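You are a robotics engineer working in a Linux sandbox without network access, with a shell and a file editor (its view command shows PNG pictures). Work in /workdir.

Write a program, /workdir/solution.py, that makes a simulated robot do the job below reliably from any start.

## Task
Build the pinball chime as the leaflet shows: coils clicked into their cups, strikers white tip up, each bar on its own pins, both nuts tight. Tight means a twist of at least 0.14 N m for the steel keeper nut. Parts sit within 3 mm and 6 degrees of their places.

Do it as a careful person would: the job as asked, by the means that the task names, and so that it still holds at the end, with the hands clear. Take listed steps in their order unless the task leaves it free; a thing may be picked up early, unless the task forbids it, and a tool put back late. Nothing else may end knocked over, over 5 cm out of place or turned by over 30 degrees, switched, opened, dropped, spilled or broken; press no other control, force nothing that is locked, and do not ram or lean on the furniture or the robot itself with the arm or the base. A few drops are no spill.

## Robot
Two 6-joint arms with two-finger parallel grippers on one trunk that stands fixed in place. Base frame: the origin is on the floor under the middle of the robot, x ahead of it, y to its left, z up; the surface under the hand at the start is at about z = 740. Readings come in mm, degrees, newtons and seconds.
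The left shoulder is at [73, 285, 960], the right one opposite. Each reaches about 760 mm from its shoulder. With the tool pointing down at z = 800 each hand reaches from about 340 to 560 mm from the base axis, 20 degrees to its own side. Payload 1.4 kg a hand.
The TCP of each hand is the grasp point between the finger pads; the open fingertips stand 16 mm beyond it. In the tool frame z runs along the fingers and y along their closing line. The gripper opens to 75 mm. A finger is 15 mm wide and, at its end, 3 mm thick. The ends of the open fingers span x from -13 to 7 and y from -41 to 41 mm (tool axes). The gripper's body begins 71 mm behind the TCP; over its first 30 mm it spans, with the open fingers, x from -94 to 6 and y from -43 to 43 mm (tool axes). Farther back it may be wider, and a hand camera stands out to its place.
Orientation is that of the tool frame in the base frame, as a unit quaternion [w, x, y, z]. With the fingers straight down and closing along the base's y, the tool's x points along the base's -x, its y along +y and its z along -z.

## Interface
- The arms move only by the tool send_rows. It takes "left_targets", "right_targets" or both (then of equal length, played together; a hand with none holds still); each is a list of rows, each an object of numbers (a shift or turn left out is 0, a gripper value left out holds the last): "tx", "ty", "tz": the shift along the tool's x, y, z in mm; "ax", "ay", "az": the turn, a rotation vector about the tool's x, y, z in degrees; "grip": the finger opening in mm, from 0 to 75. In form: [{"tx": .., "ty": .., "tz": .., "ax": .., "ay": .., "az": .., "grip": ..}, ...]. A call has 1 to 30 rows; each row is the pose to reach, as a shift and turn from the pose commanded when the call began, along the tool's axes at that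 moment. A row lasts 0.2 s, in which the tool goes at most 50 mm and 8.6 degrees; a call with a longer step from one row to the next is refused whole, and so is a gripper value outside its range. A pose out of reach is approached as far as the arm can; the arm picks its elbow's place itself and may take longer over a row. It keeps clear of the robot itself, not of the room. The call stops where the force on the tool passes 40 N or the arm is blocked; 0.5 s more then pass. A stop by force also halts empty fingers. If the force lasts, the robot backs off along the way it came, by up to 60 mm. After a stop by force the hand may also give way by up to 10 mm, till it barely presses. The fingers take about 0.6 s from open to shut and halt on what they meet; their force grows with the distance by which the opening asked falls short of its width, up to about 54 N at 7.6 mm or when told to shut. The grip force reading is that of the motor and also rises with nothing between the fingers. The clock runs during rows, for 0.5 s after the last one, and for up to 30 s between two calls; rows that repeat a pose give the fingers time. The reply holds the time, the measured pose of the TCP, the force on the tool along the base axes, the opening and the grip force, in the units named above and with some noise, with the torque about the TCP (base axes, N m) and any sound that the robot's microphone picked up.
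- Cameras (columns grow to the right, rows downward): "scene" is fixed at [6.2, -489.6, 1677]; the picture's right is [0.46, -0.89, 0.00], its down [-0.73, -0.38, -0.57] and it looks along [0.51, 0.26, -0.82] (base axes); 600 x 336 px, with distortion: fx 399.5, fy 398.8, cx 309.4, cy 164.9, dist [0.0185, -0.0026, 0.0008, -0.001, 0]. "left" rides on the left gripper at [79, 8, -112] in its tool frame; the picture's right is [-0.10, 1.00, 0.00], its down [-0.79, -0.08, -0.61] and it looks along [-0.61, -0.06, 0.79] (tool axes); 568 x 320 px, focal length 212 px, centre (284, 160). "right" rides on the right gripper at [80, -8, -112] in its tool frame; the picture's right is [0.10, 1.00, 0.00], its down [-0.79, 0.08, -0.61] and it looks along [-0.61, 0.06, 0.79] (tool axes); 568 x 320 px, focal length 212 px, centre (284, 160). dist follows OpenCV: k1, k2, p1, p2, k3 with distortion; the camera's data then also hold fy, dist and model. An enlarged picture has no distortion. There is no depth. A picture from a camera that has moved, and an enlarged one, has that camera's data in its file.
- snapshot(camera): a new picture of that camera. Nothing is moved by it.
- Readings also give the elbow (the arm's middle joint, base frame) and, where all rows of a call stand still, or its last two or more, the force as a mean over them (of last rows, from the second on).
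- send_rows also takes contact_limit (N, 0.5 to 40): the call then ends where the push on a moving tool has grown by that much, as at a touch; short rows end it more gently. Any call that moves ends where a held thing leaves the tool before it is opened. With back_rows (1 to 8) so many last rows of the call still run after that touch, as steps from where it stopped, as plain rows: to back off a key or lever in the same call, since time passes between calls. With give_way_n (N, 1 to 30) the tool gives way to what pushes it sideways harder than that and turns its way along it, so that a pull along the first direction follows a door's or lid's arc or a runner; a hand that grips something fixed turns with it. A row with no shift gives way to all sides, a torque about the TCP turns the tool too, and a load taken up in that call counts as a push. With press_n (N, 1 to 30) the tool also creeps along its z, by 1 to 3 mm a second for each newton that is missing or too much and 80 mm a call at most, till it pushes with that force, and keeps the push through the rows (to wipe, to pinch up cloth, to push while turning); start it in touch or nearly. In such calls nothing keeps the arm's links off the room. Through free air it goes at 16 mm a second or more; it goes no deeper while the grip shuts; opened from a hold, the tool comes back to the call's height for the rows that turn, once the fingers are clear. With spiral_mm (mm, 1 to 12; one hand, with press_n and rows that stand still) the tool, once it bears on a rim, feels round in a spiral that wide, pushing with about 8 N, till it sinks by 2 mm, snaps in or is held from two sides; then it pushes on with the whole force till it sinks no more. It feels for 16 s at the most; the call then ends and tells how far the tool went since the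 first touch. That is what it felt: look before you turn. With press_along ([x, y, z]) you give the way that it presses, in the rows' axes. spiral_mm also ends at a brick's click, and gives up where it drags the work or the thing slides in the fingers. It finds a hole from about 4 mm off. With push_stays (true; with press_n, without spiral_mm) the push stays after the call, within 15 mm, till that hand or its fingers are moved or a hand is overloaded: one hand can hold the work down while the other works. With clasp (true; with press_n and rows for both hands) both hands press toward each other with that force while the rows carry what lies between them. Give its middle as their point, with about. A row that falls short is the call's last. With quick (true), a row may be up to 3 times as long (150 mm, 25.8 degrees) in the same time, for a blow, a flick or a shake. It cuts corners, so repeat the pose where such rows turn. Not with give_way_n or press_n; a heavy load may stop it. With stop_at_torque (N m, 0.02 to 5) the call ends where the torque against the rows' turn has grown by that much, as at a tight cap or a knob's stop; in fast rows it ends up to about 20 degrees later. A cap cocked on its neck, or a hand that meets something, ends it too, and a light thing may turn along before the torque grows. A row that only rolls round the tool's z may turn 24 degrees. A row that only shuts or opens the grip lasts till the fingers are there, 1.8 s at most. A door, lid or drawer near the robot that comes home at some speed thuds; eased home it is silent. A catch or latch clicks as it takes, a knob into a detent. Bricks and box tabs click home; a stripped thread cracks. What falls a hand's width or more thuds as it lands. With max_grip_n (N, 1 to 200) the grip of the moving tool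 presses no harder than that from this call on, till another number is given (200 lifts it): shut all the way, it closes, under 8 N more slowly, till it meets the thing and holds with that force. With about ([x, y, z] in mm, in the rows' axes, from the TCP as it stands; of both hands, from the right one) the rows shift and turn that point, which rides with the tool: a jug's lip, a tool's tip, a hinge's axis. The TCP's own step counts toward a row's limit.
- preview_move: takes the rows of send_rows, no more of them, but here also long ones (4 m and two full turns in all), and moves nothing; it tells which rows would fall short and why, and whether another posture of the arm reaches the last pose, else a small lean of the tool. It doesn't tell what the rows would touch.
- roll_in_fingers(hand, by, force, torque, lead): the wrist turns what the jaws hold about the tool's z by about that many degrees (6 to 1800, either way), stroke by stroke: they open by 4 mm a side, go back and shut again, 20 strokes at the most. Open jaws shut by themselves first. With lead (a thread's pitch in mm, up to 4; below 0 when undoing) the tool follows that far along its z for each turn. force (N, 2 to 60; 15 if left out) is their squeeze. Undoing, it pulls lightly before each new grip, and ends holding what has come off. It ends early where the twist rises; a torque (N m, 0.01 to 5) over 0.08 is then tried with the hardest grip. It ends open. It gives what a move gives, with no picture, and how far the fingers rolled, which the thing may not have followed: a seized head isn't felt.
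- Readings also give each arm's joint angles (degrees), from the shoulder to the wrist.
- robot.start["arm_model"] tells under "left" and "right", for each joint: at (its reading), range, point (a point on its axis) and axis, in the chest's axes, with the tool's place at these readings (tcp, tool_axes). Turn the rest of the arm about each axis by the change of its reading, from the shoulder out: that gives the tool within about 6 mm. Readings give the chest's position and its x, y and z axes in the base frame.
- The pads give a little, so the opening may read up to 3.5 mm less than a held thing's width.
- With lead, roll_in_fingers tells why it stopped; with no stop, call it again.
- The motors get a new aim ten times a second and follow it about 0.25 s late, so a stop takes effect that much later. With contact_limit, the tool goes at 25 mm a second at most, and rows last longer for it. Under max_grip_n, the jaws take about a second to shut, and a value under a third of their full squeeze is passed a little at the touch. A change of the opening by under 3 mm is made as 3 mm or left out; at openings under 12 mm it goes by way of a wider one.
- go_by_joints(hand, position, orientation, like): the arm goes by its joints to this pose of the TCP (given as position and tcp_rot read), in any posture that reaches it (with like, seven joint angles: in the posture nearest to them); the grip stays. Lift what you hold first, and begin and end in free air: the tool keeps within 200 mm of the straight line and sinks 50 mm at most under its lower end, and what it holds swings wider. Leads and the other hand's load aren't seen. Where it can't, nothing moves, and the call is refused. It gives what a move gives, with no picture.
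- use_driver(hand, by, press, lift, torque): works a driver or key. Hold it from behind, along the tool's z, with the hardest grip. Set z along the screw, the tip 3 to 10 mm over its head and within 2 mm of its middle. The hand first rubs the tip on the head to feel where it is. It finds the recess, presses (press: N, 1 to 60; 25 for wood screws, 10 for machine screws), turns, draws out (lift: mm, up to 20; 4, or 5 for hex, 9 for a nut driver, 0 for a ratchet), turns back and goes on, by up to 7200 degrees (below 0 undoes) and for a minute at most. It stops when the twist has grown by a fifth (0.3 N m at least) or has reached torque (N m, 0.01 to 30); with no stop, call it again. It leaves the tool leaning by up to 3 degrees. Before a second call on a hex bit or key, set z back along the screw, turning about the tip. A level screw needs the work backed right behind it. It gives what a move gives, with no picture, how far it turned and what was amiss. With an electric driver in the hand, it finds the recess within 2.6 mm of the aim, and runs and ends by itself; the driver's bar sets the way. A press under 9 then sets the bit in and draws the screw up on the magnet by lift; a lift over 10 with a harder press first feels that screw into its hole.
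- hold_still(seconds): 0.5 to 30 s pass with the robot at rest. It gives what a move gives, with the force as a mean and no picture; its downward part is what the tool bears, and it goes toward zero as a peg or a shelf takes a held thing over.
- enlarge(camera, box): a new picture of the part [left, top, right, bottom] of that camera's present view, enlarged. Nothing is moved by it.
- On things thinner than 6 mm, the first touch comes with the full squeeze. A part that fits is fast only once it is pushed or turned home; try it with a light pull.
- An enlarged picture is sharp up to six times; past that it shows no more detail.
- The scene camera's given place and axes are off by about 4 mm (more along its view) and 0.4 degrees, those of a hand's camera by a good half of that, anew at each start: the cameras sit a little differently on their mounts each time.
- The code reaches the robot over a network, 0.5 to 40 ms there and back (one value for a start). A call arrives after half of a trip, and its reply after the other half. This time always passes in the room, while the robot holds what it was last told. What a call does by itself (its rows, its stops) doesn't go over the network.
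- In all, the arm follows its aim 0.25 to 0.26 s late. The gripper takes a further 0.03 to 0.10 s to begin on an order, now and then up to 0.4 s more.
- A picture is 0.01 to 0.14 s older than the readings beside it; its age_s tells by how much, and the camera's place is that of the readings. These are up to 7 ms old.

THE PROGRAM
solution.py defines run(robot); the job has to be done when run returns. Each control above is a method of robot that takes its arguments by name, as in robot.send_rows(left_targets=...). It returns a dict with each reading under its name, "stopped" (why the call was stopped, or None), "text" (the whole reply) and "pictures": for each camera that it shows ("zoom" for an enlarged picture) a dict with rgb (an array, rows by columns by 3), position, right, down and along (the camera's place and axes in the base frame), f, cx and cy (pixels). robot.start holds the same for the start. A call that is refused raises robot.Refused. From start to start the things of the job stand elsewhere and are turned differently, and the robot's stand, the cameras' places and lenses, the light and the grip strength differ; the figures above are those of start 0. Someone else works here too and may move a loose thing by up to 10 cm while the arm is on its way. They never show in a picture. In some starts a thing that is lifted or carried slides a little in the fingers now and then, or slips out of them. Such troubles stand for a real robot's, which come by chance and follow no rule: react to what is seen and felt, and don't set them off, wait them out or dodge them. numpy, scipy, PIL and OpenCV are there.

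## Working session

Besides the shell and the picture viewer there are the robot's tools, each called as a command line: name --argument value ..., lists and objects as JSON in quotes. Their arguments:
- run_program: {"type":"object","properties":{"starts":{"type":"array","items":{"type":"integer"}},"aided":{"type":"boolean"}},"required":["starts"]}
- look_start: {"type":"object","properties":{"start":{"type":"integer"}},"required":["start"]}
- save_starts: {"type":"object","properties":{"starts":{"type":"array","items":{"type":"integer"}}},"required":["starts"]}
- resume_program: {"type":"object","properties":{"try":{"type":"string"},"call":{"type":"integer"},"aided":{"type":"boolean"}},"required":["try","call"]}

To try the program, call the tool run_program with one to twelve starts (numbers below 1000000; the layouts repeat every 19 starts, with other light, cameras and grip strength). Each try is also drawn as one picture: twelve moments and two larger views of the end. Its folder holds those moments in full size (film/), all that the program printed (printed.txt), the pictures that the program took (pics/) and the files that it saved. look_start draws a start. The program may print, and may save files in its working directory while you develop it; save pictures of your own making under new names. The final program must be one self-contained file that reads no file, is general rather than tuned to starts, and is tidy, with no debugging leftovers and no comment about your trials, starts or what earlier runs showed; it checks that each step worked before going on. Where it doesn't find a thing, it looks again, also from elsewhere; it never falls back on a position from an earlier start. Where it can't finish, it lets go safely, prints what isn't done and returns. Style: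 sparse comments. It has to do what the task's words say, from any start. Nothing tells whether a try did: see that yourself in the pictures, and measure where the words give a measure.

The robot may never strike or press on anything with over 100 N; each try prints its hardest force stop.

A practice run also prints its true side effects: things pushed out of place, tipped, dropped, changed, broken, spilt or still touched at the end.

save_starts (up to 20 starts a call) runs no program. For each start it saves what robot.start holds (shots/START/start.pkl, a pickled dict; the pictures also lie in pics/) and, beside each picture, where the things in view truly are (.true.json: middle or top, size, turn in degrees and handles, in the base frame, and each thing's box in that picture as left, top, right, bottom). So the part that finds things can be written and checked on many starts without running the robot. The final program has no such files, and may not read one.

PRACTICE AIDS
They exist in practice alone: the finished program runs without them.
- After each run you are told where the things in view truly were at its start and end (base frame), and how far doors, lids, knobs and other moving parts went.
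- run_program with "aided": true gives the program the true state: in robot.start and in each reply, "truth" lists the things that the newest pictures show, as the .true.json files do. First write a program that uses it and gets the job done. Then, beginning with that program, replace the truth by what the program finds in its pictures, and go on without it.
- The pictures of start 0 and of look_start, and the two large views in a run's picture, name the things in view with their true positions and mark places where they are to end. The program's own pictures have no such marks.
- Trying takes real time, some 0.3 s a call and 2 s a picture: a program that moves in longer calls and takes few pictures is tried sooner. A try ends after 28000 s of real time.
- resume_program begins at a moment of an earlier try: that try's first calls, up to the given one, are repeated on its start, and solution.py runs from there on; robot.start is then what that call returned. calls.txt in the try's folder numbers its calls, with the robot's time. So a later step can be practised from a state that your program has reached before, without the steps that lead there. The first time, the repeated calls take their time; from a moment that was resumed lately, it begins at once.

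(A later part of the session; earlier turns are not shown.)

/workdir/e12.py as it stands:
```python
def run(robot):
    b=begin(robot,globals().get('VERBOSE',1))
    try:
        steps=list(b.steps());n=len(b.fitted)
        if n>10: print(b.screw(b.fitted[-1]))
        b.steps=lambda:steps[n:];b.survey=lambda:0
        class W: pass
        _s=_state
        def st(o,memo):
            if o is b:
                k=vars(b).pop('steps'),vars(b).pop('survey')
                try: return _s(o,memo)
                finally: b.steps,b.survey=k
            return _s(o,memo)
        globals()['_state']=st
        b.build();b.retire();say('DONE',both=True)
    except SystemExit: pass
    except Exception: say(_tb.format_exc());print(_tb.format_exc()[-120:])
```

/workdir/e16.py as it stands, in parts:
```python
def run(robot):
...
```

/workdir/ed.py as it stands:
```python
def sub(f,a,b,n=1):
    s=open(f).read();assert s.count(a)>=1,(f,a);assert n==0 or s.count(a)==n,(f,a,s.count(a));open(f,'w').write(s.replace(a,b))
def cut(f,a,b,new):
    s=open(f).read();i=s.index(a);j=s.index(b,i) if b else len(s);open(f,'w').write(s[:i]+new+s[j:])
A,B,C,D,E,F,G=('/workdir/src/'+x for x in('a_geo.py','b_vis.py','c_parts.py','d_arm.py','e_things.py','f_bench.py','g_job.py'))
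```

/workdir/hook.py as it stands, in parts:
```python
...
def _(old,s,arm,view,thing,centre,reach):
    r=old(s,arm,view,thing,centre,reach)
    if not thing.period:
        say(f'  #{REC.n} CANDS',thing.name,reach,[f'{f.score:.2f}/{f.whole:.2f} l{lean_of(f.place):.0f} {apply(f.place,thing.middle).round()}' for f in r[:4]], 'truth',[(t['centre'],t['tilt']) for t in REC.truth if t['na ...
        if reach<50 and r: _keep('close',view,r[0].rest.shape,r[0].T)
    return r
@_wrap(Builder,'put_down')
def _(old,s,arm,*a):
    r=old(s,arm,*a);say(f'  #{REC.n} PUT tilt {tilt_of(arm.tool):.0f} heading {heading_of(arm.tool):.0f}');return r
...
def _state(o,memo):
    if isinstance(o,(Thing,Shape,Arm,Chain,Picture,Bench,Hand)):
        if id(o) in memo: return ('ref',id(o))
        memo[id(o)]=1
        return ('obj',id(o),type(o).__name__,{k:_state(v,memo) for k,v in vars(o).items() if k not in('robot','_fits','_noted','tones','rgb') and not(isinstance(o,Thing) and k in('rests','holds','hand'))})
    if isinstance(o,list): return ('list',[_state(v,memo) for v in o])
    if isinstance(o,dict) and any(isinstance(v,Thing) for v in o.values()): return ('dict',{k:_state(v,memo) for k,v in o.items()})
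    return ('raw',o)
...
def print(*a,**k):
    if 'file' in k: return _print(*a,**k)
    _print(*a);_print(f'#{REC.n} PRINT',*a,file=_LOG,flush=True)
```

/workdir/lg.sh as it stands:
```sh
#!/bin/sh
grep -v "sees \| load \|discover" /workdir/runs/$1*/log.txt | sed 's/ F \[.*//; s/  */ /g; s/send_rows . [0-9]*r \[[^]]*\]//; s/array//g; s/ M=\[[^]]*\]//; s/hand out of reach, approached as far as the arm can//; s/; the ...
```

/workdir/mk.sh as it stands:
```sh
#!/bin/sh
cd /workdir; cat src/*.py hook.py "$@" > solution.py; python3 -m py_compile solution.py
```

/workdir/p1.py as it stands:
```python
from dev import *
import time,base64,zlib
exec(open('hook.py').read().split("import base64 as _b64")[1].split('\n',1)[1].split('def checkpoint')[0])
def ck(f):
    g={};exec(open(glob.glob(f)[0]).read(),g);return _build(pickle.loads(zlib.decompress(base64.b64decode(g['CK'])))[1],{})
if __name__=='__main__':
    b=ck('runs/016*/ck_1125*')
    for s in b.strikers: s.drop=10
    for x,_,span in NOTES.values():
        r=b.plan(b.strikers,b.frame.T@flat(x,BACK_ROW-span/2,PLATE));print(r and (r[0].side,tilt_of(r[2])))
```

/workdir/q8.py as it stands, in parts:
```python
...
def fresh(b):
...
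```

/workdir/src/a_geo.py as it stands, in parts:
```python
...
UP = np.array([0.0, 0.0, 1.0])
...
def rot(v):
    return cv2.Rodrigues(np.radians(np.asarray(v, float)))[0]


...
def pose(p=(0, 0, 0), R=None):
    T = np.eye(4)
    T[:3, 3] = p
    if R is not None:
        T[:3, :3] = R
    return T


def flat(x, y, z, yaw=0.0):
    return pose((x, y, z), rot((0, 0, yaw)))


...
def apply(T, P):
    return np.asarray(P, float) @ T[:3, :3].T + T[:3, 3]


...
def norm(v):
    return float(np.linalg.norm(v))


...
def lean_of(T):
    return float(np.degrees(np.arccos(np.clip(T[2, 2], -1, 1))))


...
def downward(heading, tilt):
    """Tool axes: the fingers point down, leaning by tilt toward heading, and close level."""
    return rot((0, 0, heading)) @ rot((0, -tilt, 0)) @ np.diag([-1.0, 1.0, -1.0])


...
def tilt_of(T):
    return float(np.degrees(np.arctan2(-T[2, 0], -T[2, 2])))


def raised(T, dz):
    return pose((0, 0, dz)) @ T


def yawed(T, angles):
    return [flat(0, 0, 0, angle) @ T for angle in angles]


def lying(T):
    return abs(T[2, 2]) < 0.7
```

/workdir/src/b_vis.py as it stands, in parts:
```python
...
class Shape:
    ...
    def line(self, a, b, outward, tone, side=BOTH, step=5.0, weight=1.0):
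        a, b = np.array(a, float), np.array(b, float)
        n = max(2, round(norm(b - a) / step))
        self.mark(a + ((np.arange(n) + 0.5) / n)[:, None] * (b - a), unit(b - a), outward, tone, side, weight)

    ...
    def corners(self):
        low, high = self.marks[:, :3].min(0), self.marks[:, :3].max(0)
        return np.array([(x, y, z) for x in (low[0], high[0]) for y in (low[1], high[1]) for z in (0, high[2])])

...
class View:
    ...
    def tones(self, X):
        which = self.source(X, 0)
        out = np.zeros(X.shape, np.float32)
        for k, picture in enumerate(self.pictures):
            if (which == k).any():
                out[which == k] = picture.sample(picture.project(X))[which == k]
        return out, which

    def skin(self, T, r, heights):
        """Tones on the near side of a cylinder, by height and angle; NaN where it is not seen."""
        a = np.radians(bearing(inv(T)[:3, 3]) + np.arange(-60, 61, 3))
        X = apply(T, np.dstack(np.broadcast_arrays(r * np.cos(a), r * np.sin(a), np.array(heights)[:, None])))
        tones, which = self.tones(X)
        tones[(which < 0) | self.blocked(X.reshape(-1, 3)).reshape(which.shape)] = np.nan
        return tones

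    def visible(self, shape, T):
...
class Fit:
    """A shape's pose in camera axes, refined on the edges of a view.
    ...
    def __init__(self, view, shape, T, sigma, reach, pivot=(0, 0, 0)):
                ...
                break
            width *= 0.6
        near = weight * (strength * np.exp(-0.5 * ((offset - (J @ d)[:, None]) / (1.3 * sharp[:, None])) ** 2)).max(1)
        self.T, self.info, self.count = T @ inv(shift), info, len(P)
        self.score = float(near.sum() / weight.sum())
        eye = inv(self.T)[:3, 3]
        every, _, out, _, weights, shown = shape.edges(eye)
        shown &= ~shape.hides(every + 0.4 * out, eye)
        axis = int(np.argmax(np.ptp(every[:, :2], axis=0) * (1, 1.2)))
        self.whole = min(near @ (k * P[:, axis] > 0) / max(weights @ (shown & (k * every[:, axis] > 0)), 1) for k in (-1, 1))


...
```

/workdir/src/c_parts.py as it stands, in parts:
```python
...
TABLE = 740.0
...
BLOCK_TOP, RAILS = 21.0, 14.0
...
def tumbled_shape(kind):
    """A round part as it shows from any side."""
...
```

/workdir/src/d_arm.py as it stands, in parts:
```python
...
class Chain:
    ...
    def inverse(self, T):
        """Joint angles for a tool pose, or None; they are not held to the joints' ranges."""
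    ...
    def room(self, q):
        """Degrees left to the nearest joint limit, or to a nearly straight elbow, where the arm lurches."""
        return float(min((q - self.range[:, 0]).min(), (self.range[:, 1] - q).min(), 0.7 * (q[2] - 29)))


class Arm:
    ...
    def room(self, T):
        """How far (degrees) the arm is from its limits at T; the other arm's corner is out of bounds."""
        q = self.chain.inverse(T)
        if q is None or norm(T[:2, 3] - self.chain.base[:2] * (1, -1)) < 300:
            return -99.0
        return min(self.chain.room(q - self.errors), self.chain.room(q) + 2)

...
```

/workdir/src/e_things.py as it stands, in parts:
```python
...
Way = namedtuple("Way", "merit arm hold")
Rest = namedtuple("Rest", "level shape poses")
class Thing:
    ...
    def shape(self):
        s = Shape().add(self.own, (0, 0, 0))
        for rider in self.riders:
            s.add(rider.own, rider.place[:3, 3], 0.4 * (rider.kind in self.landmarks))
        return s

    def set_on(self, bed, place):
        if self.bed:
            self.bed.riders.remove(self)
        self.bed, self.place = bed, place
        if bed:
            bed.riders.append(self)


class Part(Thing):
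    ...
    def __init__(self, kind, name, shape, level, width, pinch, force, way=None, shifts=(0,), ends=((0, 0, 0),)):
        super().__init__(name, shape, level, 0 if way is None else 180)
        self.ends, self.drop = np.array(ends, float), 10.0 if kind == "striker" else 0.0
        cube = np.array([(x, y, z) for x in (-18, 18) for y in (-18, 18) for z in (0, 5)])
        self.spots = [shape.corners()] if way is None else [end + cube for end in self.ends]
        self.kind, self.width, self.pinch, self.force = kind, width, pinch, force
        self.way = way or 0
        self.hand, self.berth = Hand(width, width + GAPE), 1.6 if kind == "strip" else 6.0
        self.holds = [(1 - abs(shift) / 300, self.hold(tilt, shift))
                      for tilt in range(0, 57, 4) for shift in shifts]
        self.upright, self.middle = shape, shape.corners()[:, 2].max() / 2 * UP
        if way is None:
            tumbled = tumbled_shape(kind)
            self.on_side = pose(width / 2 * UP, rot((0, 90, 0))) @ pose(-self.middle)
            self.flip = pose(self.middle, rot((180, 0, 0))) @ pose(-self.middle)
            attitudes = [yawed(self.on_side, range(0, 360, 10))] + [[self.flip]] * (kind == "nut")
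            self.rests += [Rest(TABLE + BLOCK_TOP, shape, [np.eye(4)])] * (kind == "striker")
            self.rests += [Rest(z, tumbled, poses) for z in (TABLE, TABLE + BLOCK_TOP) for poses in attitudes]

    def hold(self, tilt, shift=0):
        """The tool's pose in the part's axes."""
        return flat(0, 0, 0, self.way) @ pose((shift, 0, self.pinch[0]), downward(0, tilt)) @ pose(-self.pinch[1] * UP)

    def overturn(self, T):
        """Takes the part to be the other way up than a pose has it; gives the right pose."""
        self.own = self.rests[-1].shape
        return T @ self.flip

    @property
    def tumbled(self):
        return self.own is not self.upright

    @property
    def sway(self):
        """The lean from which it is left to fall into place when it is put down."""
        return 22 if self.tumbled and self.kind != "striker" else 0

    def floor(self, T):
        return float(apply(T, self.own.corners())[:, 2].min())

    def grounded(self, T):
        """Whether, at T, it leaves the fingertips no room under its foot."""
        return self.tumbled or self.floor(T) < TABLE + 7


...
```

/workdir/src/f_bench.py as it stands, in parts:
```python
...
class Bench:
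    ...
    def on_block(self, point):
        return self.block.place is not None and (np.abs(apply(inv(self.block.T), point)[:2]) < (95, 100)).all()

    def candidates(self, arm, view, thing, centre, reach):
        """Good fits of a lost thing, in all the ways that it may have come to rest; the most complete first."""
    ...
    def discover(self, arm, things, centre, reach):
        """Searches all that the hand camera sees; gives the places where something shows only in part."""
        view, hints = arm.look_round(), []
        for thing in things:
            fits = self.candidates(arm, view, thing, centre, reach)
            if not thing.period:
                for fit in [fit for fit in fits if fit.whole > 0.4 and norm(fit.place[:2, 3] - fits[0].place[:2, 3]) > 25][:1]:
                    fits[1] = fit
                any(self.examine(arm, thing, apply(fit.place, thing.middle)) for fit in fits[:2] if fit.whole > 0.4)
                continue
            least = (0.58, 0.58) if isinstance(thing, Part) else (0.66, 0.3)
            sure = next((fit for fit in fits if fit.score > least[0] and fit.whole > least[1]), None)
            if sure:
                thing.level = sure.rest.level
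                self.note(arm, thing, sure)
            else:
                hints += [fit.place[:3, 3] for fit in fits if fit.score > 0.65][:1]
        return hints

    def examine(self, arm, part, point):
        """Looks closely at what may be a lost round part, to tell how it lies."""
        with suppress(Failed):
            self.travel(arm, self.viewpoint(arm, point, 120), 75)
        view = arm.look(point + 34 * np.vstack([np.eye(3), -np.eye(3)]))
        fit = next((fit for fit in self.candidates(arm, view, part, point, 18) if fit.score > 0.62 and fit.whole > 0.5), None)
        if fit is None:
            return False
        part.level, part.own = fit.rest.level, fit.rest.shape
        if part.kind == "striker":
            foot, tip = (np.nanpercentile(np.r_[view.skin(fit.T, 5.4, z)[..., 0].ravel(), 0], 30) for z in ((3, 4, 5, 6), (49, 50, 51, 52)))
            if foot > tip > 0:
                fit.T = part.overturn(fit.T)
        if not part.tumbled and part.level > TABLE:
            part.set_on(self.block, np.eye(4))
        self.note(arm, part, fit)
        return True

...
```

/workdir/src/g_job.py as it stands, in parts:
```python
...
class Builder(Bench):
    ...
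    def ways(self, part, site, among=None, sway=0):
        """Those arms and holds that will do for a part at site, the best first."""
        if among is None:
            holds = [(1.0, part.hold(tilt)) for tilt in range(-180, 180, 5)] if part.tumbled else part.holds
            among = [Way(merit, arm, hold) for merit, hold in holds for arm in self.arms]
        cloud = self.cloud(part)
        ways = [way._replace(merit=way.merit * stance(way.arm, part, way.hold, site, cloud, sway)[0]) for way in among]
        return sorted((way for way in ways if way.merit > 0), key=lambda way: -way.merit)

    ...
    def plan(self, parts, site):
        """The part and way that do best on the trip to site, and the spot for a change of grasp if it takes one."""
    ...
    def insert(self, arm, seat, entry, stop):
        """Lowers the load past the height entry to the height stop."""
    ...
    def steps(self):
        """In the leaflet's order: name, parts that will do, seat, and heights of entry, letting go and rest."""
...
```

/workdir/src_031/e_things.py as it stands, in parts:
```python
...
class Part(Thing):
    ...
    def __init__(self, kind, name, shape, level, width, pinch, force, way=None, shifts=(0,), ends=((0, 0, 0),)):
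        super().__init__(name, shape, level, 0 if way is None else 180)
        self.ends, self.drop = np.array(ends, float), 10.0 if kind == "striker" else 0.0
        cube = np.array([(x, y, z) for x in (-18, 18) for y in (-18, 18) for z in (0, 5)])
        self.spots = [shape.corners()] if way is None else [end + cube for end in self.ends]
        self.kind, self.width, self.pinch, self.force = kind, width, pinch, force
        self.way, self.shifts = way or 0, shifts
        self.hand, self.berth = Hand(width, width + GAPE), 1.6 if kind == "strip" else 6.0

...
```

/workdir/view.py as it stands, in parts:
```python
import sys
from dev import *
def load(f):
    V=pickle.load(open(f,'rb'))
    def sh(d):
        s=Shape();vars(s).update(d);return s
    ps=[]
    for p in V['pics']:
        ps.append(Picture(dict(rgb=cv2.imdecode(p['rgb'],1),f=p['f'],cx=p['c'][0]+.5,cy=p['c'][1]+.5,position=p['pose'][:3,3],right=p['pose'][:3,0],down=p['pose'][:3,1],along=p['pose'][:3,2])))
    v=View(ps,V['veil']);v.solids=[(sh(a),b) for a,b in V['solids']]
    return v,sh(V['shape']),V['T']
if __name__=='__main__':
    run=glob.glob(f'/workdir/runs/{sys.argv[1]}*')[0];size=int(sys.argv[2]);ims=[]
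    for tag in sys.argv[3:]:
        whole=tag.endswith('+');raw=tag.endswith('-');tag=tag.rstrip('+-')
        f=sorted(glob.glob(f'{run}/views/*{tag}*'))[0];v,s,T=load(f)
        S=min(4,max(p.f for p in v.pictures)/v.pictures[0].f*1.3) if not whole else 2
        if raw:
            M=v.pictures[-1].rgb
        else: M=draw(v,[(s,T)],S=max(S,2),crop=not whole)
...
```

```bash
cd /workdir; for s in 119 130; do echo == $s; ./lg.sh 033_start$s 260 | grep -v "OFFSET\| wait\|^  File\|^ File\|short by\|CHECKPOINT" | grep "CANDS\|PLAN\|PUT\|PRINT\|DROPPED\|MISSED" | cut -c1-210 | head -48; done
```

```text
== 119
DROPPED coil
 #103 CANDS coil 170 ['0.82/0.77 l0 [ 607. -134. 779.]'] truth []
 #106 CANDS coil 18 ['0.88/0.87 l0 [ 606. -134. 780.]', '0.88/0.87 l0 [ 606. -134. 781.]', '0.88/0.87 l0 [ 606. -134. 781.]', '0.88/0.87 l0 [ 606. -134. 781.]'] truth [([594.0, -143.0, 781.0], 0)]
#106 PLAN coil [ 606.08 -134.23 760.63] right merit 0.46 tilt 28 [-0.94 0. 28.77] None 0.6 s
#165 PRINT RECOVERED coil [([487.0, 23.0, 766.0], 0)]
DROPPED striker
 #202 CANDS striker 170 ['0.67/0.58 l0 [ 552. -212. 788.]', '0.58/0.50 l90 [ 524. -178. 767.]'] truth []
 #205 CANDS striker 18 [] truth [([549.0, -220.0, 773.0], 0)]
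 #208 CANDS striker 18 ['0.68/0.49 l89 [ 523. -176. 766.]'] truth [([513.0, -183.0, 767.0], 90)]
 #218 CANDS striker 170 ['0.71/0.69 l90 [748. -19. 745.]', '0.60/0.41 l90 [ 532. -178. 766.]', '0.94/0.00 l90 [ 647. -229. 746.]'] truth []
 #222 CANDS striker 18 ['0.69/0.64 l90 [753. -17. 745.]', '0.67/0.64 l90 [754. -17. 745.]', '0.61/0.57 l90 [755. -19. 745.]', '0.59/0.57 l89 [750. -6. 745.]'] truth []
#222 PRINT striker FAILED no hand can take the striker to its place
DROPPED nut
 #251 CANDS nut 170 ['0.71/0.70 l0 [ 413. -177. 747.]', '0.62/0.61 l180 [ 413. -177. 747.]', '0.63/0.08 l0 [487. 22. 747.]'] truth []
 #254 CANDS nut 18 ['0.71/0.70 l180 [ 414. -177. 748.]', '0.71/0.70 l180 [ 414. -177. 748.]', '0.71/0.70 l180 [ 414. -177. 748.]', '0.59/0.58 l0 [ 413. -178. 747.]'] truth [([404.0, -181.0, 747.0], 180)]
#254 PLAN nut [ 414.12 -177.31 754.91] right merit 0.44 tilt -135 [8.49 0. 1.01] VIA (([385.81, -43.9 , 750. ]), 90, 146) 5.4 s
 #289 PUT tilt -25 heading -34
 #299 CANDS nut 170 ['0.78/0.67 l91 [385. -44. 750.]', '0.55/0.52 l0 [384. -42. 747.]', '0.59/0.47 l91 [304. -65. 750.]'] truth []
 #302 CANDS nut 18 ['0.72/0.64 l90 [385. -43. 751.]', '0.60/0.49 l91 [387. -42. 749.]'] truth [([376.0, -48.0, 750.0], 90)]
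#302 PLAN nut [391.14 -47.07 751.42] left merit 0.44 tilt -45 [ 8.49 0. 17.99] VIA (([330., 80., 740.]), 0, 8) 3.0 s
 #335 PUT tilt -25 heading -99
 #345 CANDS nut 170 ['0.63/0.53 l0 [331. 76. 748.]', '0.71/0.06 l0 [481. 78. 747.]', '0.69/0.05 l90 [485. 76. 750.]', '0.66/0.07 l0 [470. 148. 747.]'] truth []
 #348 CANDS nut 18 ['0.89/0.87 l0 [330. 76. 749.]', '0.89/0.87 l0 [330. 76. 749.]', '0.88/0.87 l0 [330. 76. 749.]'] truth [([337.0, 74.0, 747.0], 0)]
#348 PLAN nut [330.43 76.03 741.81] left merit 0.85 tilt 12 [-2.49 0. 21.24] None 0.5 s
 #380 PUT tilt 11 heading -45
#380 PRINT RECOVERED nut [([366.0, 1.0, 747.0], 0)]
== 130
DROPPED coil
 #103 CANDS coil 170 ['0.83/0.52 l91 [ 595. -207. 777.]', '0.83/0.51 l89 [ 595. -207. 777.]'] truth []
 #107 CANDS coil 18 ['0.83/0.55 l89 [ 594. -208. 777.]', '0.83/0.55 l89 [ 594. -208. 777.]', '0.82/0.53 l90 [ 594. -208. 777.]'] truth [([587.0, -204.0, 777.0], 90)]
#107 PLAN coil [ 574.62 -205.83 776.58] right merit 0.68 tilt 115 [-1.81 0. 26.15] VIA (([350. , -19.85, 755.5 ]), 90, 90) 2.1 s
 #142 PUT tilt 25 heading -269
 #152 CANDS coil 170 ['0.86/0.84 l90 [346. -0. 758.]', '0.86/0.84 l90 [346. -0. 758.]', '0.86/0.84 l90 [346. -0. 758.]', '0.56/0.56 l91 [346. 5. 757.]'] truth []
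 #155 CANDS coil 18 ['0.85/0.83 l90 [346. 0. 758.]', '0.84/0.82 l90 [346. 0. 758.]', '0.84/0.82 l90 [346. 0. 758.]', '0.84/0.81 l90 [346. 0. 758.]'] truth [([339.0, 0.0, 756.0], 90)]
#155 PLAN coil [346.47 -19.64 757.66] left merit 0.36 tilt -50 [ 1.53 0. 28.29] VIA (([350., 0., 740.]), 0, 0) 2.5 s
 #198 PUT tilt -29 heading -126
 #209 CANDS coil 170 ['0.69/0.62 l0 [351. -19. 761.]'] truth []
 #212 CANDS coil 18 ['0.79/0.78 l0 [352. -20. 761.]', '0.79/0.78 l0 [352. -20. 761.]', '0.79/0.78 l0 [352. -20. 761.]'] truth [([343.0, -18.0, 760.0], 180)]
#212 PLAN coil [351.96 -19.48 741.23] left merit 0.53 tilt 20 [-0.68 0. 28.88] None 0.3 s
#232 PRINT Trying again: the coil was lost from sight.
 #242 CANDS coil 170 [] truth []
 #252 CANDS coil 170 [] truth []
 #261 CANDS coil 170 ['0.85/0.85 l89 [288. -61. 758.]', '0.58/0.56 l90 [284. -64. 758.]'] truth []
 #264 CANDS coil 18 ['0.81/0.80 l90 [289. -63. 758.]'] truth [([281.0, -62.0, 756.0], 89)]
#264 PLAN coil [304.28 -50.07 757.7 ] left merit 0.47 tilt 55 [-1.64 0. 28.15] VIA (([350., 0., 740.]), 0, 0) 3.0 s
#294 PRINT Trying again: the coil was lost from sight.
 #305 CANDS coil 170 ['0.83/0.83 l90 [288. -62. 759.]'] truth []
 #308 CANDS coil 18 ['0.81/0.81 l90 [289. -63. 758.]'] truth [([281.0, -62.0, 756.0], 89)]
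#308 PLAN coil [304.37 -49.71 757.7 ] left merit 0.47 tilt 55 [-1.64 0. 28.15] VIA (([350., 0., 740.]), 0, 0) 2.9 s
#338 PRINT Trying again: the coil was lost from sight.
 #348 CANDS coil 170 ['0.84/0.83 l91 [288. -62. 759.]', '0.57/0.54 l90 [284. -65. 758.]'] truth []
 #351 CANDS coil 18 ['0.82/0.81 l89 [289. -63. 758.]'] truth [([281.0, -62.0, 756.0], 89)]
#351 PLAN coil [273.91 -75.74 757.26] right merit 0.52 tilt 70 [-1.88 0. 27.68] VIA (([350., 0., 740.]), 0, 0) 2.8 s
 #389 PUT tilt 49 heading 46
 #398 CANDS coil 170 ['0.70/0.66 l0 [339. -10. 761.]', '0.70/0.65 l0 [339. -10. 761.]'] truth []
 #401 CANDS coil 18 ['0.80/0.78 l0 [340. -10. 761.]', '0.80/0.78 l0 [340. -10. 761.]', '0.80/0.78 l0 [340. -10. 761.]'] truth [([332.0, -10.0, 760.0], 0)]
#401 PLAN coil [339.53 -9.88 741.13] left merit 0.53 tilt 20 [-0.68 0. 28.88] None 0.3 s
#446 PRINT RECOVERED coil [([478.0, 12.0, 766.0], 0)]
DROPPED striker
 #481 CANDS striker 170 ['0.77/0.59 l90 [ 532. -228. 765.]', '0.57/0.39 l90 [ 537. -222. 766.]'] truth []
 #484 CANDS striker 18 ['0.73/0.51 l90 [ 531. -228. 766.]', '0.73/0.51 l90 [ 531. -228. 766.]', '0.73/0.51 l90 [ 531. -228. 766.]', '0.62/0.49 l91 [ 538. -224. 765.]'] truth [([525.0, -225.0, 767.0], 90), ([556
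#484 PRINT striker FAILED no hand can take the striker to its place
DROPPED nut
 #514 CANDS nut 170 ['0.55/0.49 l90 [ 438. -195. 750.]'] truth []
 #517 CANDS nut 18 [] truth [([433.0, -187.0, 749.0], 45)]
 #529 CANDS nut 170 ['0.58/0.30 l90 [ 623. -263. 771.]', '0.57/0.09 l90 [ 563. -263. 771.]'] truth []
 #538 CANDS nut 170 [] truth []
 #548 CANDS nut 170 ['0.57/0.17 l90 [509. 40. 750.]', '0.66/0.05 l0 [473. 41. 747.]', '0.63/0.08 l180 [473. 44. 747.]'] truth []
 #558 CANDS nut 170 ['0.63/0.58 l0 [ 438. -196. 747.]', '0.56/0.24 l180 [ 561. -265. 768.]'] truth []
 #561 CANDS nut 18 [] truth [([433.0, -187.0, 749.0], 45)]
 #573 CANDS nut 170 ['0.73/0.63 l90 [795. -24. 749.]', '0.63/0.48 l90 [722. -93. 750.]', '0.55/0.29 l90 [ 576. -139. 771.]', '0.76/0.00 l0 [ 629. -280. 768.]'] truth []
 #577 CANDS nut 18 [] truth []
 #581 CANDS nut 18 ['0.56/0.45 l90 [725. -94. 749.]', '0.58/0.30 l90 [731. -92. 749.]'] truth []
 #591 CANDS nut 170 ['0.59/0.54 l0 [ 439. -190. 748.]', '0.56/0.48 l91 [ 279. -175. 749.]'] truth []
 #594 CANDS nut 18 [] truth [([433.0, -187.0, 749.0], 45)]
```

```bash
cd /workdir; ls runs/033_start119/views | grep close; ls runs/033_start130/views | grep close; python3 view.py 033_start119 500 0208_close+ 0222_close+; cp tmp/v.png tmp/v1.png; python3 view.py 033_start130 500 0484_close+ 0107_close- 0212_close-; python3 -c "
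import cv2,numpy as np
a=cv2.imread('/workdir/tmp/v1.png');b=cv2.imread('/workdir/tmp/v.png');w=max(a.shape[1],b.shape[1])
p=lambda m:np.pad(m,((0,0),(0,w-m.shape[1]),(0,0)))
cv2.imwrite('/workdir/tmp/v.png',np.vstack([p(a),p(b)]))"
```

```text
0106_close.pkl
0208_close.pkl
0222_close.pkl
0254_close.pkl
0302_close.pkl
0348_close.pkl
0107_close.pkl
0155_close.pkl
0212_close.pkl
0264_close.pkl
0308_close.pkl
0351_close.pkl
0401_close.pkl
0484_close.pkl
0581_close.pkl
```

View /workdir/tmp/v.png

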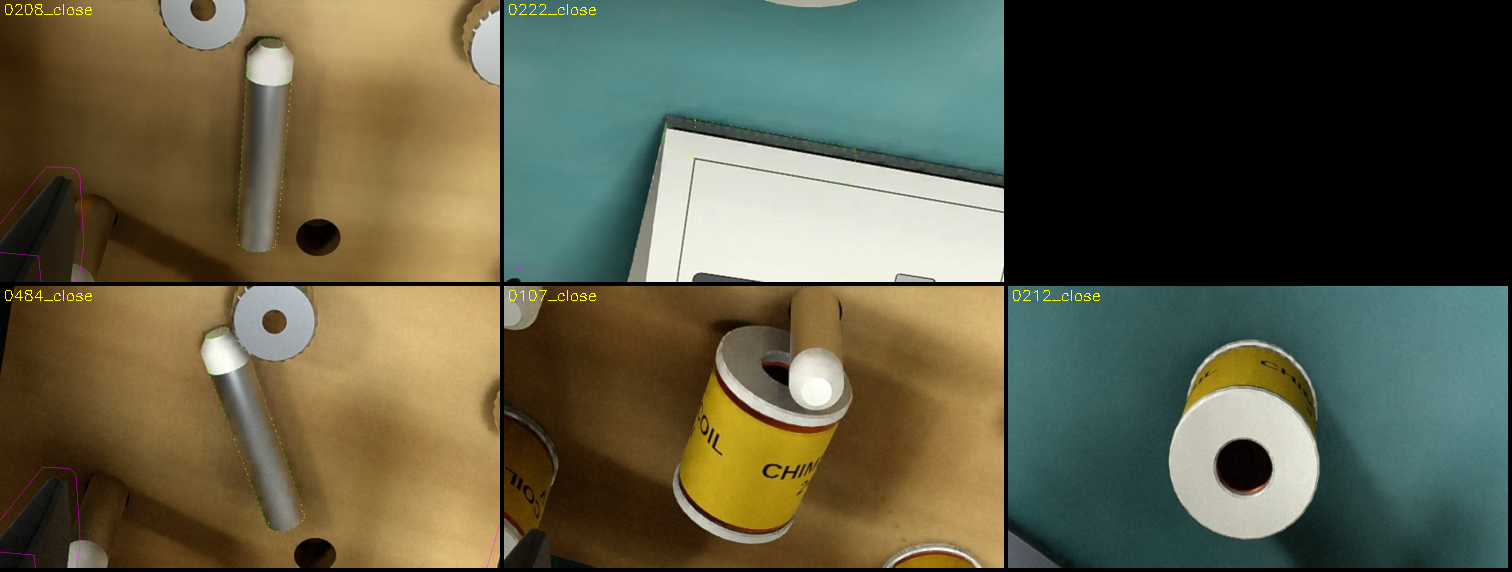

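```bash
cd /workdir; cat > tmp/ink.py <<'E'
import sys;sys.path.insert(0,'/workdir')
from view import *
ims=[]
for f in sorted(glob.glob('runs/033_*/views/*close*')):
    v,s,T=load(f)
    if abs(s.rods[0,4]-15.3)>.6: continue
    z=np.arange(5,35.1,.25);k=v.skin(T,15.53,z)
    m=k[...,0]/np.nanpercentile(k[...,0],75,axis=0)
    ink=np.nanmean(np.clip(.85-m,0,1),1)
    print(f[9:18],f[-14:-10],'lean',round(lean_of(v.pictures[0].pose@T)),(100*ink[:120].reshape(15,8).mean(1)).round().astype(int))
    ims.append(cv2.resize(np.nan_to_num(m*200)[::-1].clip(0,255).astype(np.uint8),(130,130)))
cv2.imwrite('tmp/v.png',np.hstack(ims))
E
python3 tmp/ink.py 2>/dev/null; grep -h "CANDS coil 18" runs/033*/log.txt | sed 's/.*#\([0-9]*\) .*truth/\1/'
```

```text
start115/ 0113 lean 2 [ 6  3  2  1  1  0  0  0 10 13  3  0  0  0  0]
start119/ 0106 lean 3 [ 6  3  2  1  0  0  1  0 10 12  3  0  0  0  0]
start124/ 0109 lean 2 [ 1  1  1  0  0  0  0  0  8 10  1  0  0  0  0]
start130/ 0107 lean 90 [ 6  0  0  0  2 14 12  0  0  0  0  0  0  0  0]
start130/ 0155 lean 91 [ 2  0  0  0  4 15 13  0  1  1  0  0  0  0  0]
start130/ 0212 lean 1 [ 0  0  0  0  5 13  7  0  1  1  0  0  0  0  0]
start130/ 0264 lean 90 [ 6  4  4  4  5 17 14  0  1  2  1  0  0  0  0]
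start130/ 0308 lean 90 [ 7  5  4  4  6 17 14  0  1  2  1  0  0  0  0]
start130/ 0351 lean 90 [ 3  0  0  0  0  2  1  0 12 16  7  3  4  4  5]
start130/ 0401 lean 1 [ 0  1  1  0  0  0  0  0  7 10  2  0  0  0  0]
113 [([608.0, -156.0, 781.0], 0)]
106 [([594.0, -143.0, 781.0], 0)]
109 [([534.0, -223.0, 781.0], 0)]
107 [([587.0, -204.0, 777.0], 90)]
155 [([339.0, 0.0, 756.0], 90)]
212 [([343.0, -18.0, 760.0], 180)]
264 [([281.0, -62.0, 756.0], 89)]
308 [([281.0, -62.0, 756.0], 89)]
351 [([281.0, -62.0, 756.0], 89)]
401 [([332.0, -10.0, 760.0], 0)]
```

View /workdir/tmp/v.png

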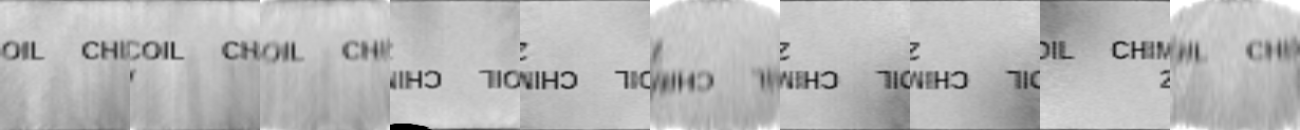

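```bash
cd /workdir; awk '/#212 PLAN/,/#232 PRINT/' runs/033_start130/log.txt | sed 's/  */ /g' | cut -c1-220; awk '/#155 PLAN/,/#198 PUT/' runs/033_start130/log.txt | sed 's/  */ /g' | cut -c1-200 | tail -8
cat > tmp/tip.py <<'E'
import sys;sys.path.insert(0,'/workdir')
from view import *
for f in sorted(glob.glob('runs/03[23]_*/views/*close*')):
    v,s,T=load(f)
    if abs(s.rods[0,4]-5.35)>.2: continue
    k=[v.skin(T,5.4,z) for z in ((3,4,5,6),(25,26,27),(49,50,51,52))]
    print(f[5:18],f[-14:-10],'lean',round(lean_of(v.pictures[0].pose@T)),[np.nanpercentile(a[...,0],(10,30,70)).round() for a in k],[np.nanmedian(a[...,1:].reshape(-1,2),0).round() for a in k])
E
python3 tmp/tip.py 2>/dev/null
```

```text
#212 PLAN coil [351.96 -19.48 741.23] left merit 0.53 tilt 20 [-0.68 0. 28.88] None 0.3 s
 #217 l sees coil 0.79 n=120 d=[-12.89 2.02 -0.94 -0.16 -0.06 -0. ] at [339.07 -17.45 740.29 0.02 -0.09 -0. ]
 #221 l sees coil 0.85 n=122 d=[-0.45 -0.5 -0.09 -0.14 0.04 -0. ] at [338.62 -17.96 740.2 -0.12 -0.05 -0. ]
 #224 wait
 #226 l sees coil 0.80 n=123 d=[-0.06 -0.2 -0.3 -0.01 0.04 -0. ] at [338.56 -18.16 739.9 -0.13 -0.01 -0. ]
 #230 l sees coil 0.73 n=80 d=[ 0.06 0.44 0.27 0.07 0.03 -0. ] at [338.63 -17.72 740.17 -0.06 0.02 -0. ]
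 #232 t=283.0 send_rows l 9r [-29.2 -1.8 -76.3 -0. -0. -0. ] p=[338.7, -23.2, 862.9] F=[0.7, 0.2, -2.0] M=[-0.06, -0.03, 0.02] w=0.0 gf=41.3 q=[48.9, 28.6, 0.0, 95.8, 34.8, 90.3, 4.2] stopped in row 7 (left hand): the he
#232 PRINT Trying again: the coil was lost from sight.
 #168 l sees coil 0.72 n=165 d=[-0.97 0.65 0.71 -0.01 0.28 0. ] at [332.96 -19.61 755.52 -69.36 68.74 69.88]
 #172 l sees coil 0.74 n=169 d=[ 0.08 0.02 -0.24 -0.09 0.16 0. ] at [332.94 -19.85 755.44 -69.55 68.81 69.87]
 #176 l sees coil 0.74 n=168 d=[-0.19 -0.43 0.28 0.08 -0.08 -0. ] at [333.37 -19.57 755.63 -69.43 68.79 69.85]
 #181 l sees coil 0.77 n=114 d=[ 0.36 0.92 0.39 0.22 -0.21 -0. ] at [332.44 -19.18 755.27 -69.12 68.74 69.79]
 #187 load coil True 0.82 n=111 d=[ 0.23 0.07 0.27 0.22 -0.52 0. ] y=[-0.08 -0.32 0.41]
 #191 load coil True 0.79 n=115 d=[ 0.18 -0.28 0.24 -0.34 -0.24 0. ] y=[ 0.06 -0.44 0.22]
 #197 TRUTH chime coil [343. -18. 760.] -34.0 180
 #198 PUT tilt -29 heading -126
033_start115/ 0201 lean 89 [array([ 73.,  94., 129.]), array([67., 75., 94.]), array([104., 133., 177.])] [array([4., 9.], dtype=float32), array([ 6., 11.], dtype=float32), array([ 8., 19.], dtype=float32)]
033_start115/ 0248 lean 90 [array([ 35.,  40., 100.]), array([39., 51., 91.]), array([119., 140., 159.])] [array([-2., -4.], dtype=float32), array([-2., -2.], dtype=float32), array([ 4., 13.], dtype=float32)]
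033_start115/ 0305 lean 3 [array([20., 25., 40.]), array([23., 26., 42.]), array([103., 107., 115.])] [array([-21.,  -8.], dtype=float32), array([-22.,  -9.], dtype=float32), array([ 2., 16.], dtype=float32)]
033_start119/ 0208 lean 87 [array([ 62.,  88., 112.]), array([ 53.,  62., 111.]), array([177., 195., 218.])] [array([ 8., 24.], dtype=float32), array([ 6., 18.], dtype=float32), array([ 2., 13.], dtype=float32)]
033_start119/ 0222 lean 90 [array([ 63.,  81., 216.]), array([ 69.,  78., 215.]), array([ 62.,  69., 213.])] [array([-1.,  9.], dtype=float32), array([-1.,  9.], dtype=float32), array([-1.,  9.], dtype=float32)]
033_start124/ 0226 lean 92 [array([39., 58., 86.]), array([45., 63., 99.]), array([128., 166., 184.])] [array([-2.,  0.], dtype=float32), array([-0.,  0.], dtype=float32), array([3., 7.], dtype=float32)]
033_start130/ 0484 lean 88 [array([ 66.,  84., 116.]), array([ 71.,  80., 110.]), array([215., 230., 247.])] [array([ 6., 18.], dtype=float32), array([ 7., 16.], dtype=float32), array([-1., 10.], dtype=float32)]
```

```bash
cd /workdir; cat > tmp/e.py <<'E'
import sys;sys.path.insert(0,'/workdir')
from ed import *
sub(A,"return abs(T[2, 2]) < 0.7","return abs(T[2, 2]) < 0.85")
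sub(B,"""        axis = int(np.argmax(np.ptp(every[:, :2], axis=0) * (1, 1.2)))
        self.whole = min(near @ (k * P[:, axis] > 0) / max(weights @ (shown & (k * every[:, axis] > 0)), 1) for k in (-1, 1))
""","""        axis = int(np.argmax(np.ptp(every, axis=0) * (1, 1.2, 1)))
        seen, every = (Q[:, axis] - (every[:, axis].min() + every[:, axis].max()) / 2 for Q in (P, every))
        self.whole = min(near @ (k * seen > 0) / max(weights @ (shown & (k * every > 0)), 1) for k in (-1, 1))
""")
sub(D,'''        """Degrees left to the nearest joint limit, or to a nearly straight elbow, where the arm lurches."""
        return float(min((q - self.range[:, 0]).min(), (self.range[:, 1] - q).min(), 0.7 * (q[2] - 29)))
''','''        """Degrees left to a joint limit, to a nearly straight elbow, where the arm lurches, or to the trunk."""
        return float(min(*(q - self.range[:, 0]), *(self.range[:, 1] - q), 0.7 * (q[2] - 29), 3 * (71 - q[0])))
''')
sub(D,'''        """How far (degrees) the arm is from its limits at T; the other arm's corner is out of bounds."""
        q = self.chain.inverse(T)
        if q is None or norm(T[:2, 3] - self.chain.base[:2] * (1, -1)) < 300:
''','''        """How far (degrees) the arm is from its limits at T; the room round the shoulders is out of bounds."""
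        q, base = self.chain.inverse(T), self.chain.base[:2]
        if q is None or norm(T[:2, 3] - base * (1, -1)) < 300 or norm((T @ self.mount)[:2, 3] - base) < 90:
''')
cut(E,"        if way is None:\n            tumbled","    def overturn",'''        if way is None:
            tumbled = tumbled_shape(kind)
            self.on_side = pose(width / 2 * UP, rot((0, 90, 0))) @ pose(-self.middle)
            self.flip = pose(self.middle, rot((180, 0, 0))) @ pose(-self.middle)
            attitudes = [yawed(self.on_side, range(0, 360, 10))]
            if kind == "nut":
                on_collar = pose(8.7 * UP, rot((0, 47, 0))) @ pose(-self.middle)
                attitudes += [[self.flip], yawed(on_collar, range(0, 360, 20))]
            self.rests += [Rest(TABLE + BLOCK_TOP, shape, [np.eye(4)])] * (kind == "striker")
            self.rests += [Rest(z, tumbled, poses) for z in (TABLE, TABLE + BLOCK_TOP) for poses in attitudes]

    def hold(self, tilt, shift=0, drop=0):
        """The tool's pose in the part's axes."""
        pinch = pose((shift, 0, self.pinch[0] - drop), downward(0, tilt))
        return flat(0, 0, 0, self.way) @ pinch @ pose(-self.pinch[1] * UP)

    @property
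    def holds(self):
        """Merits and tool poses of the holds to choose from."""
        if self.tumbled:
            return [(1 - drop / 80, self.hold(tilt, 0, drop))
                    for tilt in range(-180, 180, 5) for drop in np.arange(0, self.pinch[0] - 8, 11)]
        return [(1 - abs(shift) / 300, self.hold(tilt, shift)) for tilt in range(0, 57, 4) for shift in self.shifts]

    def polarity(self, view, T):
        """Above 1 if it is the right way up at T (camera axes): by the white tip, or the label's longer line."""
        if self.kind == "striker":
            foot, top = (np.nanpercentile(np.r_[view.skin(T, 5.4, z + np.arange(4)).ravel(), 1], 30) for z in (3, 49))
        else:
            foot, top = (np.nansum(np.abs(np.diff(view.skin(T, 15.5, z + np.arange(4))))) for z in (15.3, 21.6))
        return (top + 1) / (foot + 1)

''')
sub(E,'''        self.holds = [(1 - abs(shift) / 300, self.hold(tilt, shift))
                      for tilt in range(0, 57, 4) for shift in shifts]
''','')
sub(E,"        self.way = way or 0\n","        self.way, self.shifts = way or 0, shifts\n")
sub(E,"return float(apply(T, self.own.corners())[:, 2].min())","return float(min(apply(T, self.own.marks[:, :3])[:, 2].min(), T[2, 3]))")
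sub(B,'''"""Tones on the near side of a cylinder''','''"""Brightness on the near side of a cylinder''')
sub(B,'''which.shape)] = np.nan
        return tones
''','''which.shape)] = np.nan
        return tones[..., 0]
''')
sub(G,'''            holds = [(1.0, part.hold(tilt)) for tilt in range(-180, 180, 5)] if part.tumbled else part.holds
            among = [Way(merit, arm, hold) for merit, hold in holds for arm in self.arms]
''','''            among = [Way(merit, arm, hold) for merit, hold in part.holds for arm in self.arms]
''')
cut(F,"            if not thing.period:\n                for fit in [","            least = (0.58",'''            if not thing.period:
                points = [apply(fit.place, thing.middle) for fit in fits if fit.whole > 0.4]
                points = [p for k, p in enumerate(points) if all(norm(p - q) > 20 for q in points[:k])]
                any(self.examine(arm, thing, point) for point in points[:3])
                continue
''')
cut(F,"        fit = next((fit for fit in self.candidates(arm, view, part","        if not part.tumbled and part.level",'''        fits = [fit for fit in self.candidates(arm, view, part, point, 18) if fit.score > 0.62 and fit.whole > 0.48]
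        if not fits:
            return False
        fit = fits[0]
        polarity = np.inf if part.kind == "nut" else part.polarity(view, fit.T)
        if 0.8 < polarity < 1.25:
            return False
        part.level, part.own = fit.rest.level, fit.rest.shape
        if polarity < 1:
            fit.T = part.overturn(fit.T)
''')
E
python3 tmp/e.py; sed -i "s/k in('rests','holds','hand')/k in('rests','hand')/" hook.py; cat dev.py | head -30; cat > tmp/pol.py <<'E'
import sys;sys.path.insert(0,'/workdir')
from view import *
from q8 import *
b=fresh(ck('runs/033_start124/ck_0072*'))
for f in sorted(glob.glob('runs/033_*/views/*close*')):
    v,s,T=load(f)
    p=b.coils[0] if abs(s.rods[0,4]-15.3)<.6 else b.strikers[0] if abs(s.rods[0,4]-5.35)<.2 else None
    if p: ft=Fit(v,s,T,(.01,)*6,.5);print(f[9:18],f[-14:-10],p.kind,round(p.polarity(v,T),2),round(ft.score,2),round(ft.whole,2))
E
python3 tmp/pol.py
```

```text
import glob,pickle,os,sys
import numpy as np,cv2
np.set_printoptions(precision=2,suppress=True,linewidth=200)
def source(upto='z'):
    return ''.join(open(f).read() for f in sorted(glob.glob('/workdir/src/*.py')) if os.path.basename(f)[0]<=upto)
exec(compile(source(),'src','exec'))
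def canvas(view,S=3):
    b=view.pictures[0];W,H=b.size
    M=cv2.resize(b.rgb,(int(W*S),int(H*S)),interpolation=cv2.INTER_CUBIC)
    F=b.f*S;C=(b.c+.5)*S-.5
    for p in view.pictures[1:]:
        k=F/p.f;A=np.array([[k,0,C[0]-k*p.c[0]],[0,k,C[1]-k*p.c[1]]])
        cv2.warpAffine(p.rgb,A,M.shape[1::-1],M,flags=cv2.INTER_LINEAR,borderMode=cv2.BORDER_TRANSPARENT)
    return M,F,C
def draw(view,items,out=None,S=3,crop=True):
    M,F,C=canvas(view,S);U=[]
    for h in view.veil: cv2.polylines(M,[np.int32(h*F+C)],True,(255,0,255),1)
    for shape,T in items:
        k,P,X,n,tone,w=view.visible(shape,T)
        if not len(k): continue
        off,st,g=view.find_edges(X,n,tone,1.0)
        near=(st*np.exp(-.5*(off/(1.3*(0.1+0.7*g[:,None])))**2)).max(1)
        uv=F*X[:,:2]/X[:,2:]+C;U.append(uv)
        for u,nn,q in zip(uv,n,near):
            t=np.array([nn[1],-nn[0]])*1.5
            cv2.line(M,tuple(np.int32((u-t)*16)),tuple(np.int32((u+t)*16)),(0,255,0) if q>.4 else (255,255,0),1,cv2.LINE_AA,4)
    if crop and U:
        U=np.vstack(U);a=np.maximum(U.min(0)-25,0).astype(int);b=(U.max(0)+25).astype(int)
        M=M[a[1]:b[1],a[0]:b[0]]
    if out: cv2.imwrite(out,M[...,::-1])
start115/ 0113 coil 9.92 0.83 0.79
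start115/ 0201 striker 1.41 0.75 0.65
start115/ 0248 striker 3.45 0.62 0.55
start115/ 0305 striker 4.15 0.71 0.69
start119/ 0106 coil 7.77 0.84 0.82
start119/ 0208 striker 2.2 0.68 0.59
start119/ 0222 striker 0.86 0.68 0.6
start124/ 0109 coil 9.1 0.77 0.71
start124/ 0226 striker 2.81 0.74 0.61
start130/ 0107 coil 0.09 0.82 0.5
start130/ 0155 coil 0.11 0.83 0.8
start130/ 0212 coil 0.26 0.77 0.75
start130/ 0264 coil 0.16 0.8 0.76
start130/ 0308 coil 0.16 0.81 0.76
start130/ 0351 coil 6.37 0.81 0.76
start130/ 0401 coil 4.36 0.75 0.75
start130/ 0484 striker 2.74 0.72 0.62
```

```bash
cd /workdir; sed -i 's/on_collar = pose(8.7 \* UP/on_collar = pose(9.4 * UP/' src/e_things.py; sed -i 's/if fit.score > 0.62 and fit.whole > 0.48\]/if fit.score > 0.6 and fit.whole > 0.45]/' src/f_bench.py; nproc; cat > tmp/mc.py <<'E'
import sys;sys.path.insert(0,'/workdir')
from q8 import *
from multiprocessing import Pool
runs=sorted(glob.glob('runs/031_*'))
def one(seed):
    rng=np.random.default_rng(seed);run=runs[seed%len(runs)]
    b=fresh(ck(run+'/ck_*survey*'));steps=list(b.steps());kind=sys.argv[1]
    k={'coil':0,'striker':3,'nut':10}[kind]+int(rng.integers(2))
    for name,parts,seat,*h in steps[:k]:
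        p=[p for p in parts if p not in b.fitted][0];p.set_on(b.frame,raised(seat,h[2]));b.fitted.append(p)
    name,parts,seat,*h=steps[k];p=[p for p in parts if p not in b.fitted][0];c=p.T[:3,3];p.set_on(None,None)
    cloud=b.cloud(p);p.own=p.rests[-1].shape
    while True:
        x=c+np.r_[rng.normal(0,50,2),0];x[2]=TABLE+BLOCK_TOP*b.on_block(x)
        T=flat(*x,rng.uniform(0,360))@p.on_side
        P=apply(T,p.own.cloud());hi=cloud[cloud[:,2]>x[2]+1]
        if cKDTree(hi[:,:2]).query(P[:,:2])[0].min()>3: break
    p.set_on(None,T);t=time.time();s=f'{run[-3:]} {x.round()} '
    try:
        for _ in range(5):
            q,w,spot=b.plan([p],raised(b.frame.T@seat,p.drop))
            s+=f"{w.arm.side[0]}{tilt_of(w.hold):.0f}:{w.merit:.2f} "
            if spot is None: break
            s+=f'>{spot[:2,3].round()}{"L" if lying(spot) else ""} ';p.set_on(None,spot)
            if not lying(spot): p.own=p.upright
    except Hopeless: s+='NONE'
    return s+f' {time.time()-t:.0f}s'
if __name__=='__main__':
    for r in Pool(4).map(one,range(int(sys.argv[2]))): print(r)
E
OMP_NUM_THREADS=1 OPENBLAS_NUM_THREADS=1 timeout 550 python3 tmp/mc.py striker 24
```

```text
2
100 [ 539. -118.  761.] r110:0.71 >[362.  12.]L l-50:0.42 >[360.  40.] l12:0.75  22s
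101 [ 592. -103.  761.] r125:0.57 >[380. -28.]L l-45:0.42 >[380.  40.] l4:0.82  24s
105 [ 449. -256.  761.] r90:0.72 >[324. -14.]L l-45:0.44 >[520. 120.] l12:0.76  33s
108 [ 513. -169.  761.] r-50:0.45 >[380. -20.] l8:0.81  16s
110 [524. -86. 761.] r110:0.73 >[370. -28.]L l-55:0.42 >[360.  80.] l8:0.81  22s
111 [ 625. -197.  761.] r-45:0.43 >[380. -80.] l16:0.66  6s
112 [ 612. -229.  761.] r-55:0.29 >[380.   0.] l4:0.91  8s
113 [ 511. -192.  761.] r90:0.76 >[350. -28.]L l-45:0.35 >[340.  40.] l4:0.89  23s
t95 [ 395. -429.  761.] r-90:0.46 >[ 405. -227.]L r55:0.49 >[560. -80.] r24:0.58  26s
t96 [ 603. -138.  761.] r-125:0.16 >[373. -45.]L l-50:0.46 >[350.  60.] l-0:0.98  26s
t97 [ 553. -152.  761.] r-35:0.42 >[380.   0.] l12:0.75  9s
t98 [608. -23. 740.] NONE 11s
100 [ 597. -113.  761.] r125:0.52 >[362.  12.]L l-50:0.42 >[360.  40.] l12:0.75  21s
101 [ 405. -133.  740.] r60:0.46 >[380.   0.] l16:0.68  13s
105 [ 417. -252.  761.] r90:0.38 >[324. -14.]L l-45:0.44 >[520. 120.] l12:0.74  34s
108 [ 575. -230.  761.] r110:0.79 >[349.  35.]L l-50:0.31 >[380. -20.] l8:0.81  21s
110 [ 565. -118.  761.] r-50:0.09 >[394. -14.]L r60:0.47 >[370.   0.] l8:0.81  33s
111 [ 585. -230.  761.] r-45:0.41 >[380. -80.] l16:0.66  9s
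112 [565. -81. 761.] r120:0.63 >[380. -28.]L l-55:0.41 >[380.   0.] l8:0.82  21s
113 [ 545. -157.  761.] r110:0.73 >[350. -28.]L l-45:0.35 >[340.  40.] l4:0.89  16s
t95 [ 481. -437.  761.] r-45:0.48 >[ 370. -320.] r8:0.81  8s
t96 [ 621. -204.  761.] r125:0.54 >[373. -45.]L l-50:0.46 >[350.  60.] l-0:0.98  25s
t97 [ 638. -239.  761.] r135:0.19 >[380. -28.]L l-55:0.41 >[380.   0.] l12:0.75  19s
t98 [551. -87. 761.] r115:0.67 >[390. -28.]L l-45:0.45 >[350. 140.] l-0:0.96  12s
```

```bash
cd /workdir; ./mk.sh e12.py; rm -rf src_034; cp -r src src_034; df -h . | tail -1
```

```text
/dev/vda        252G   13G   70G  15% /
```

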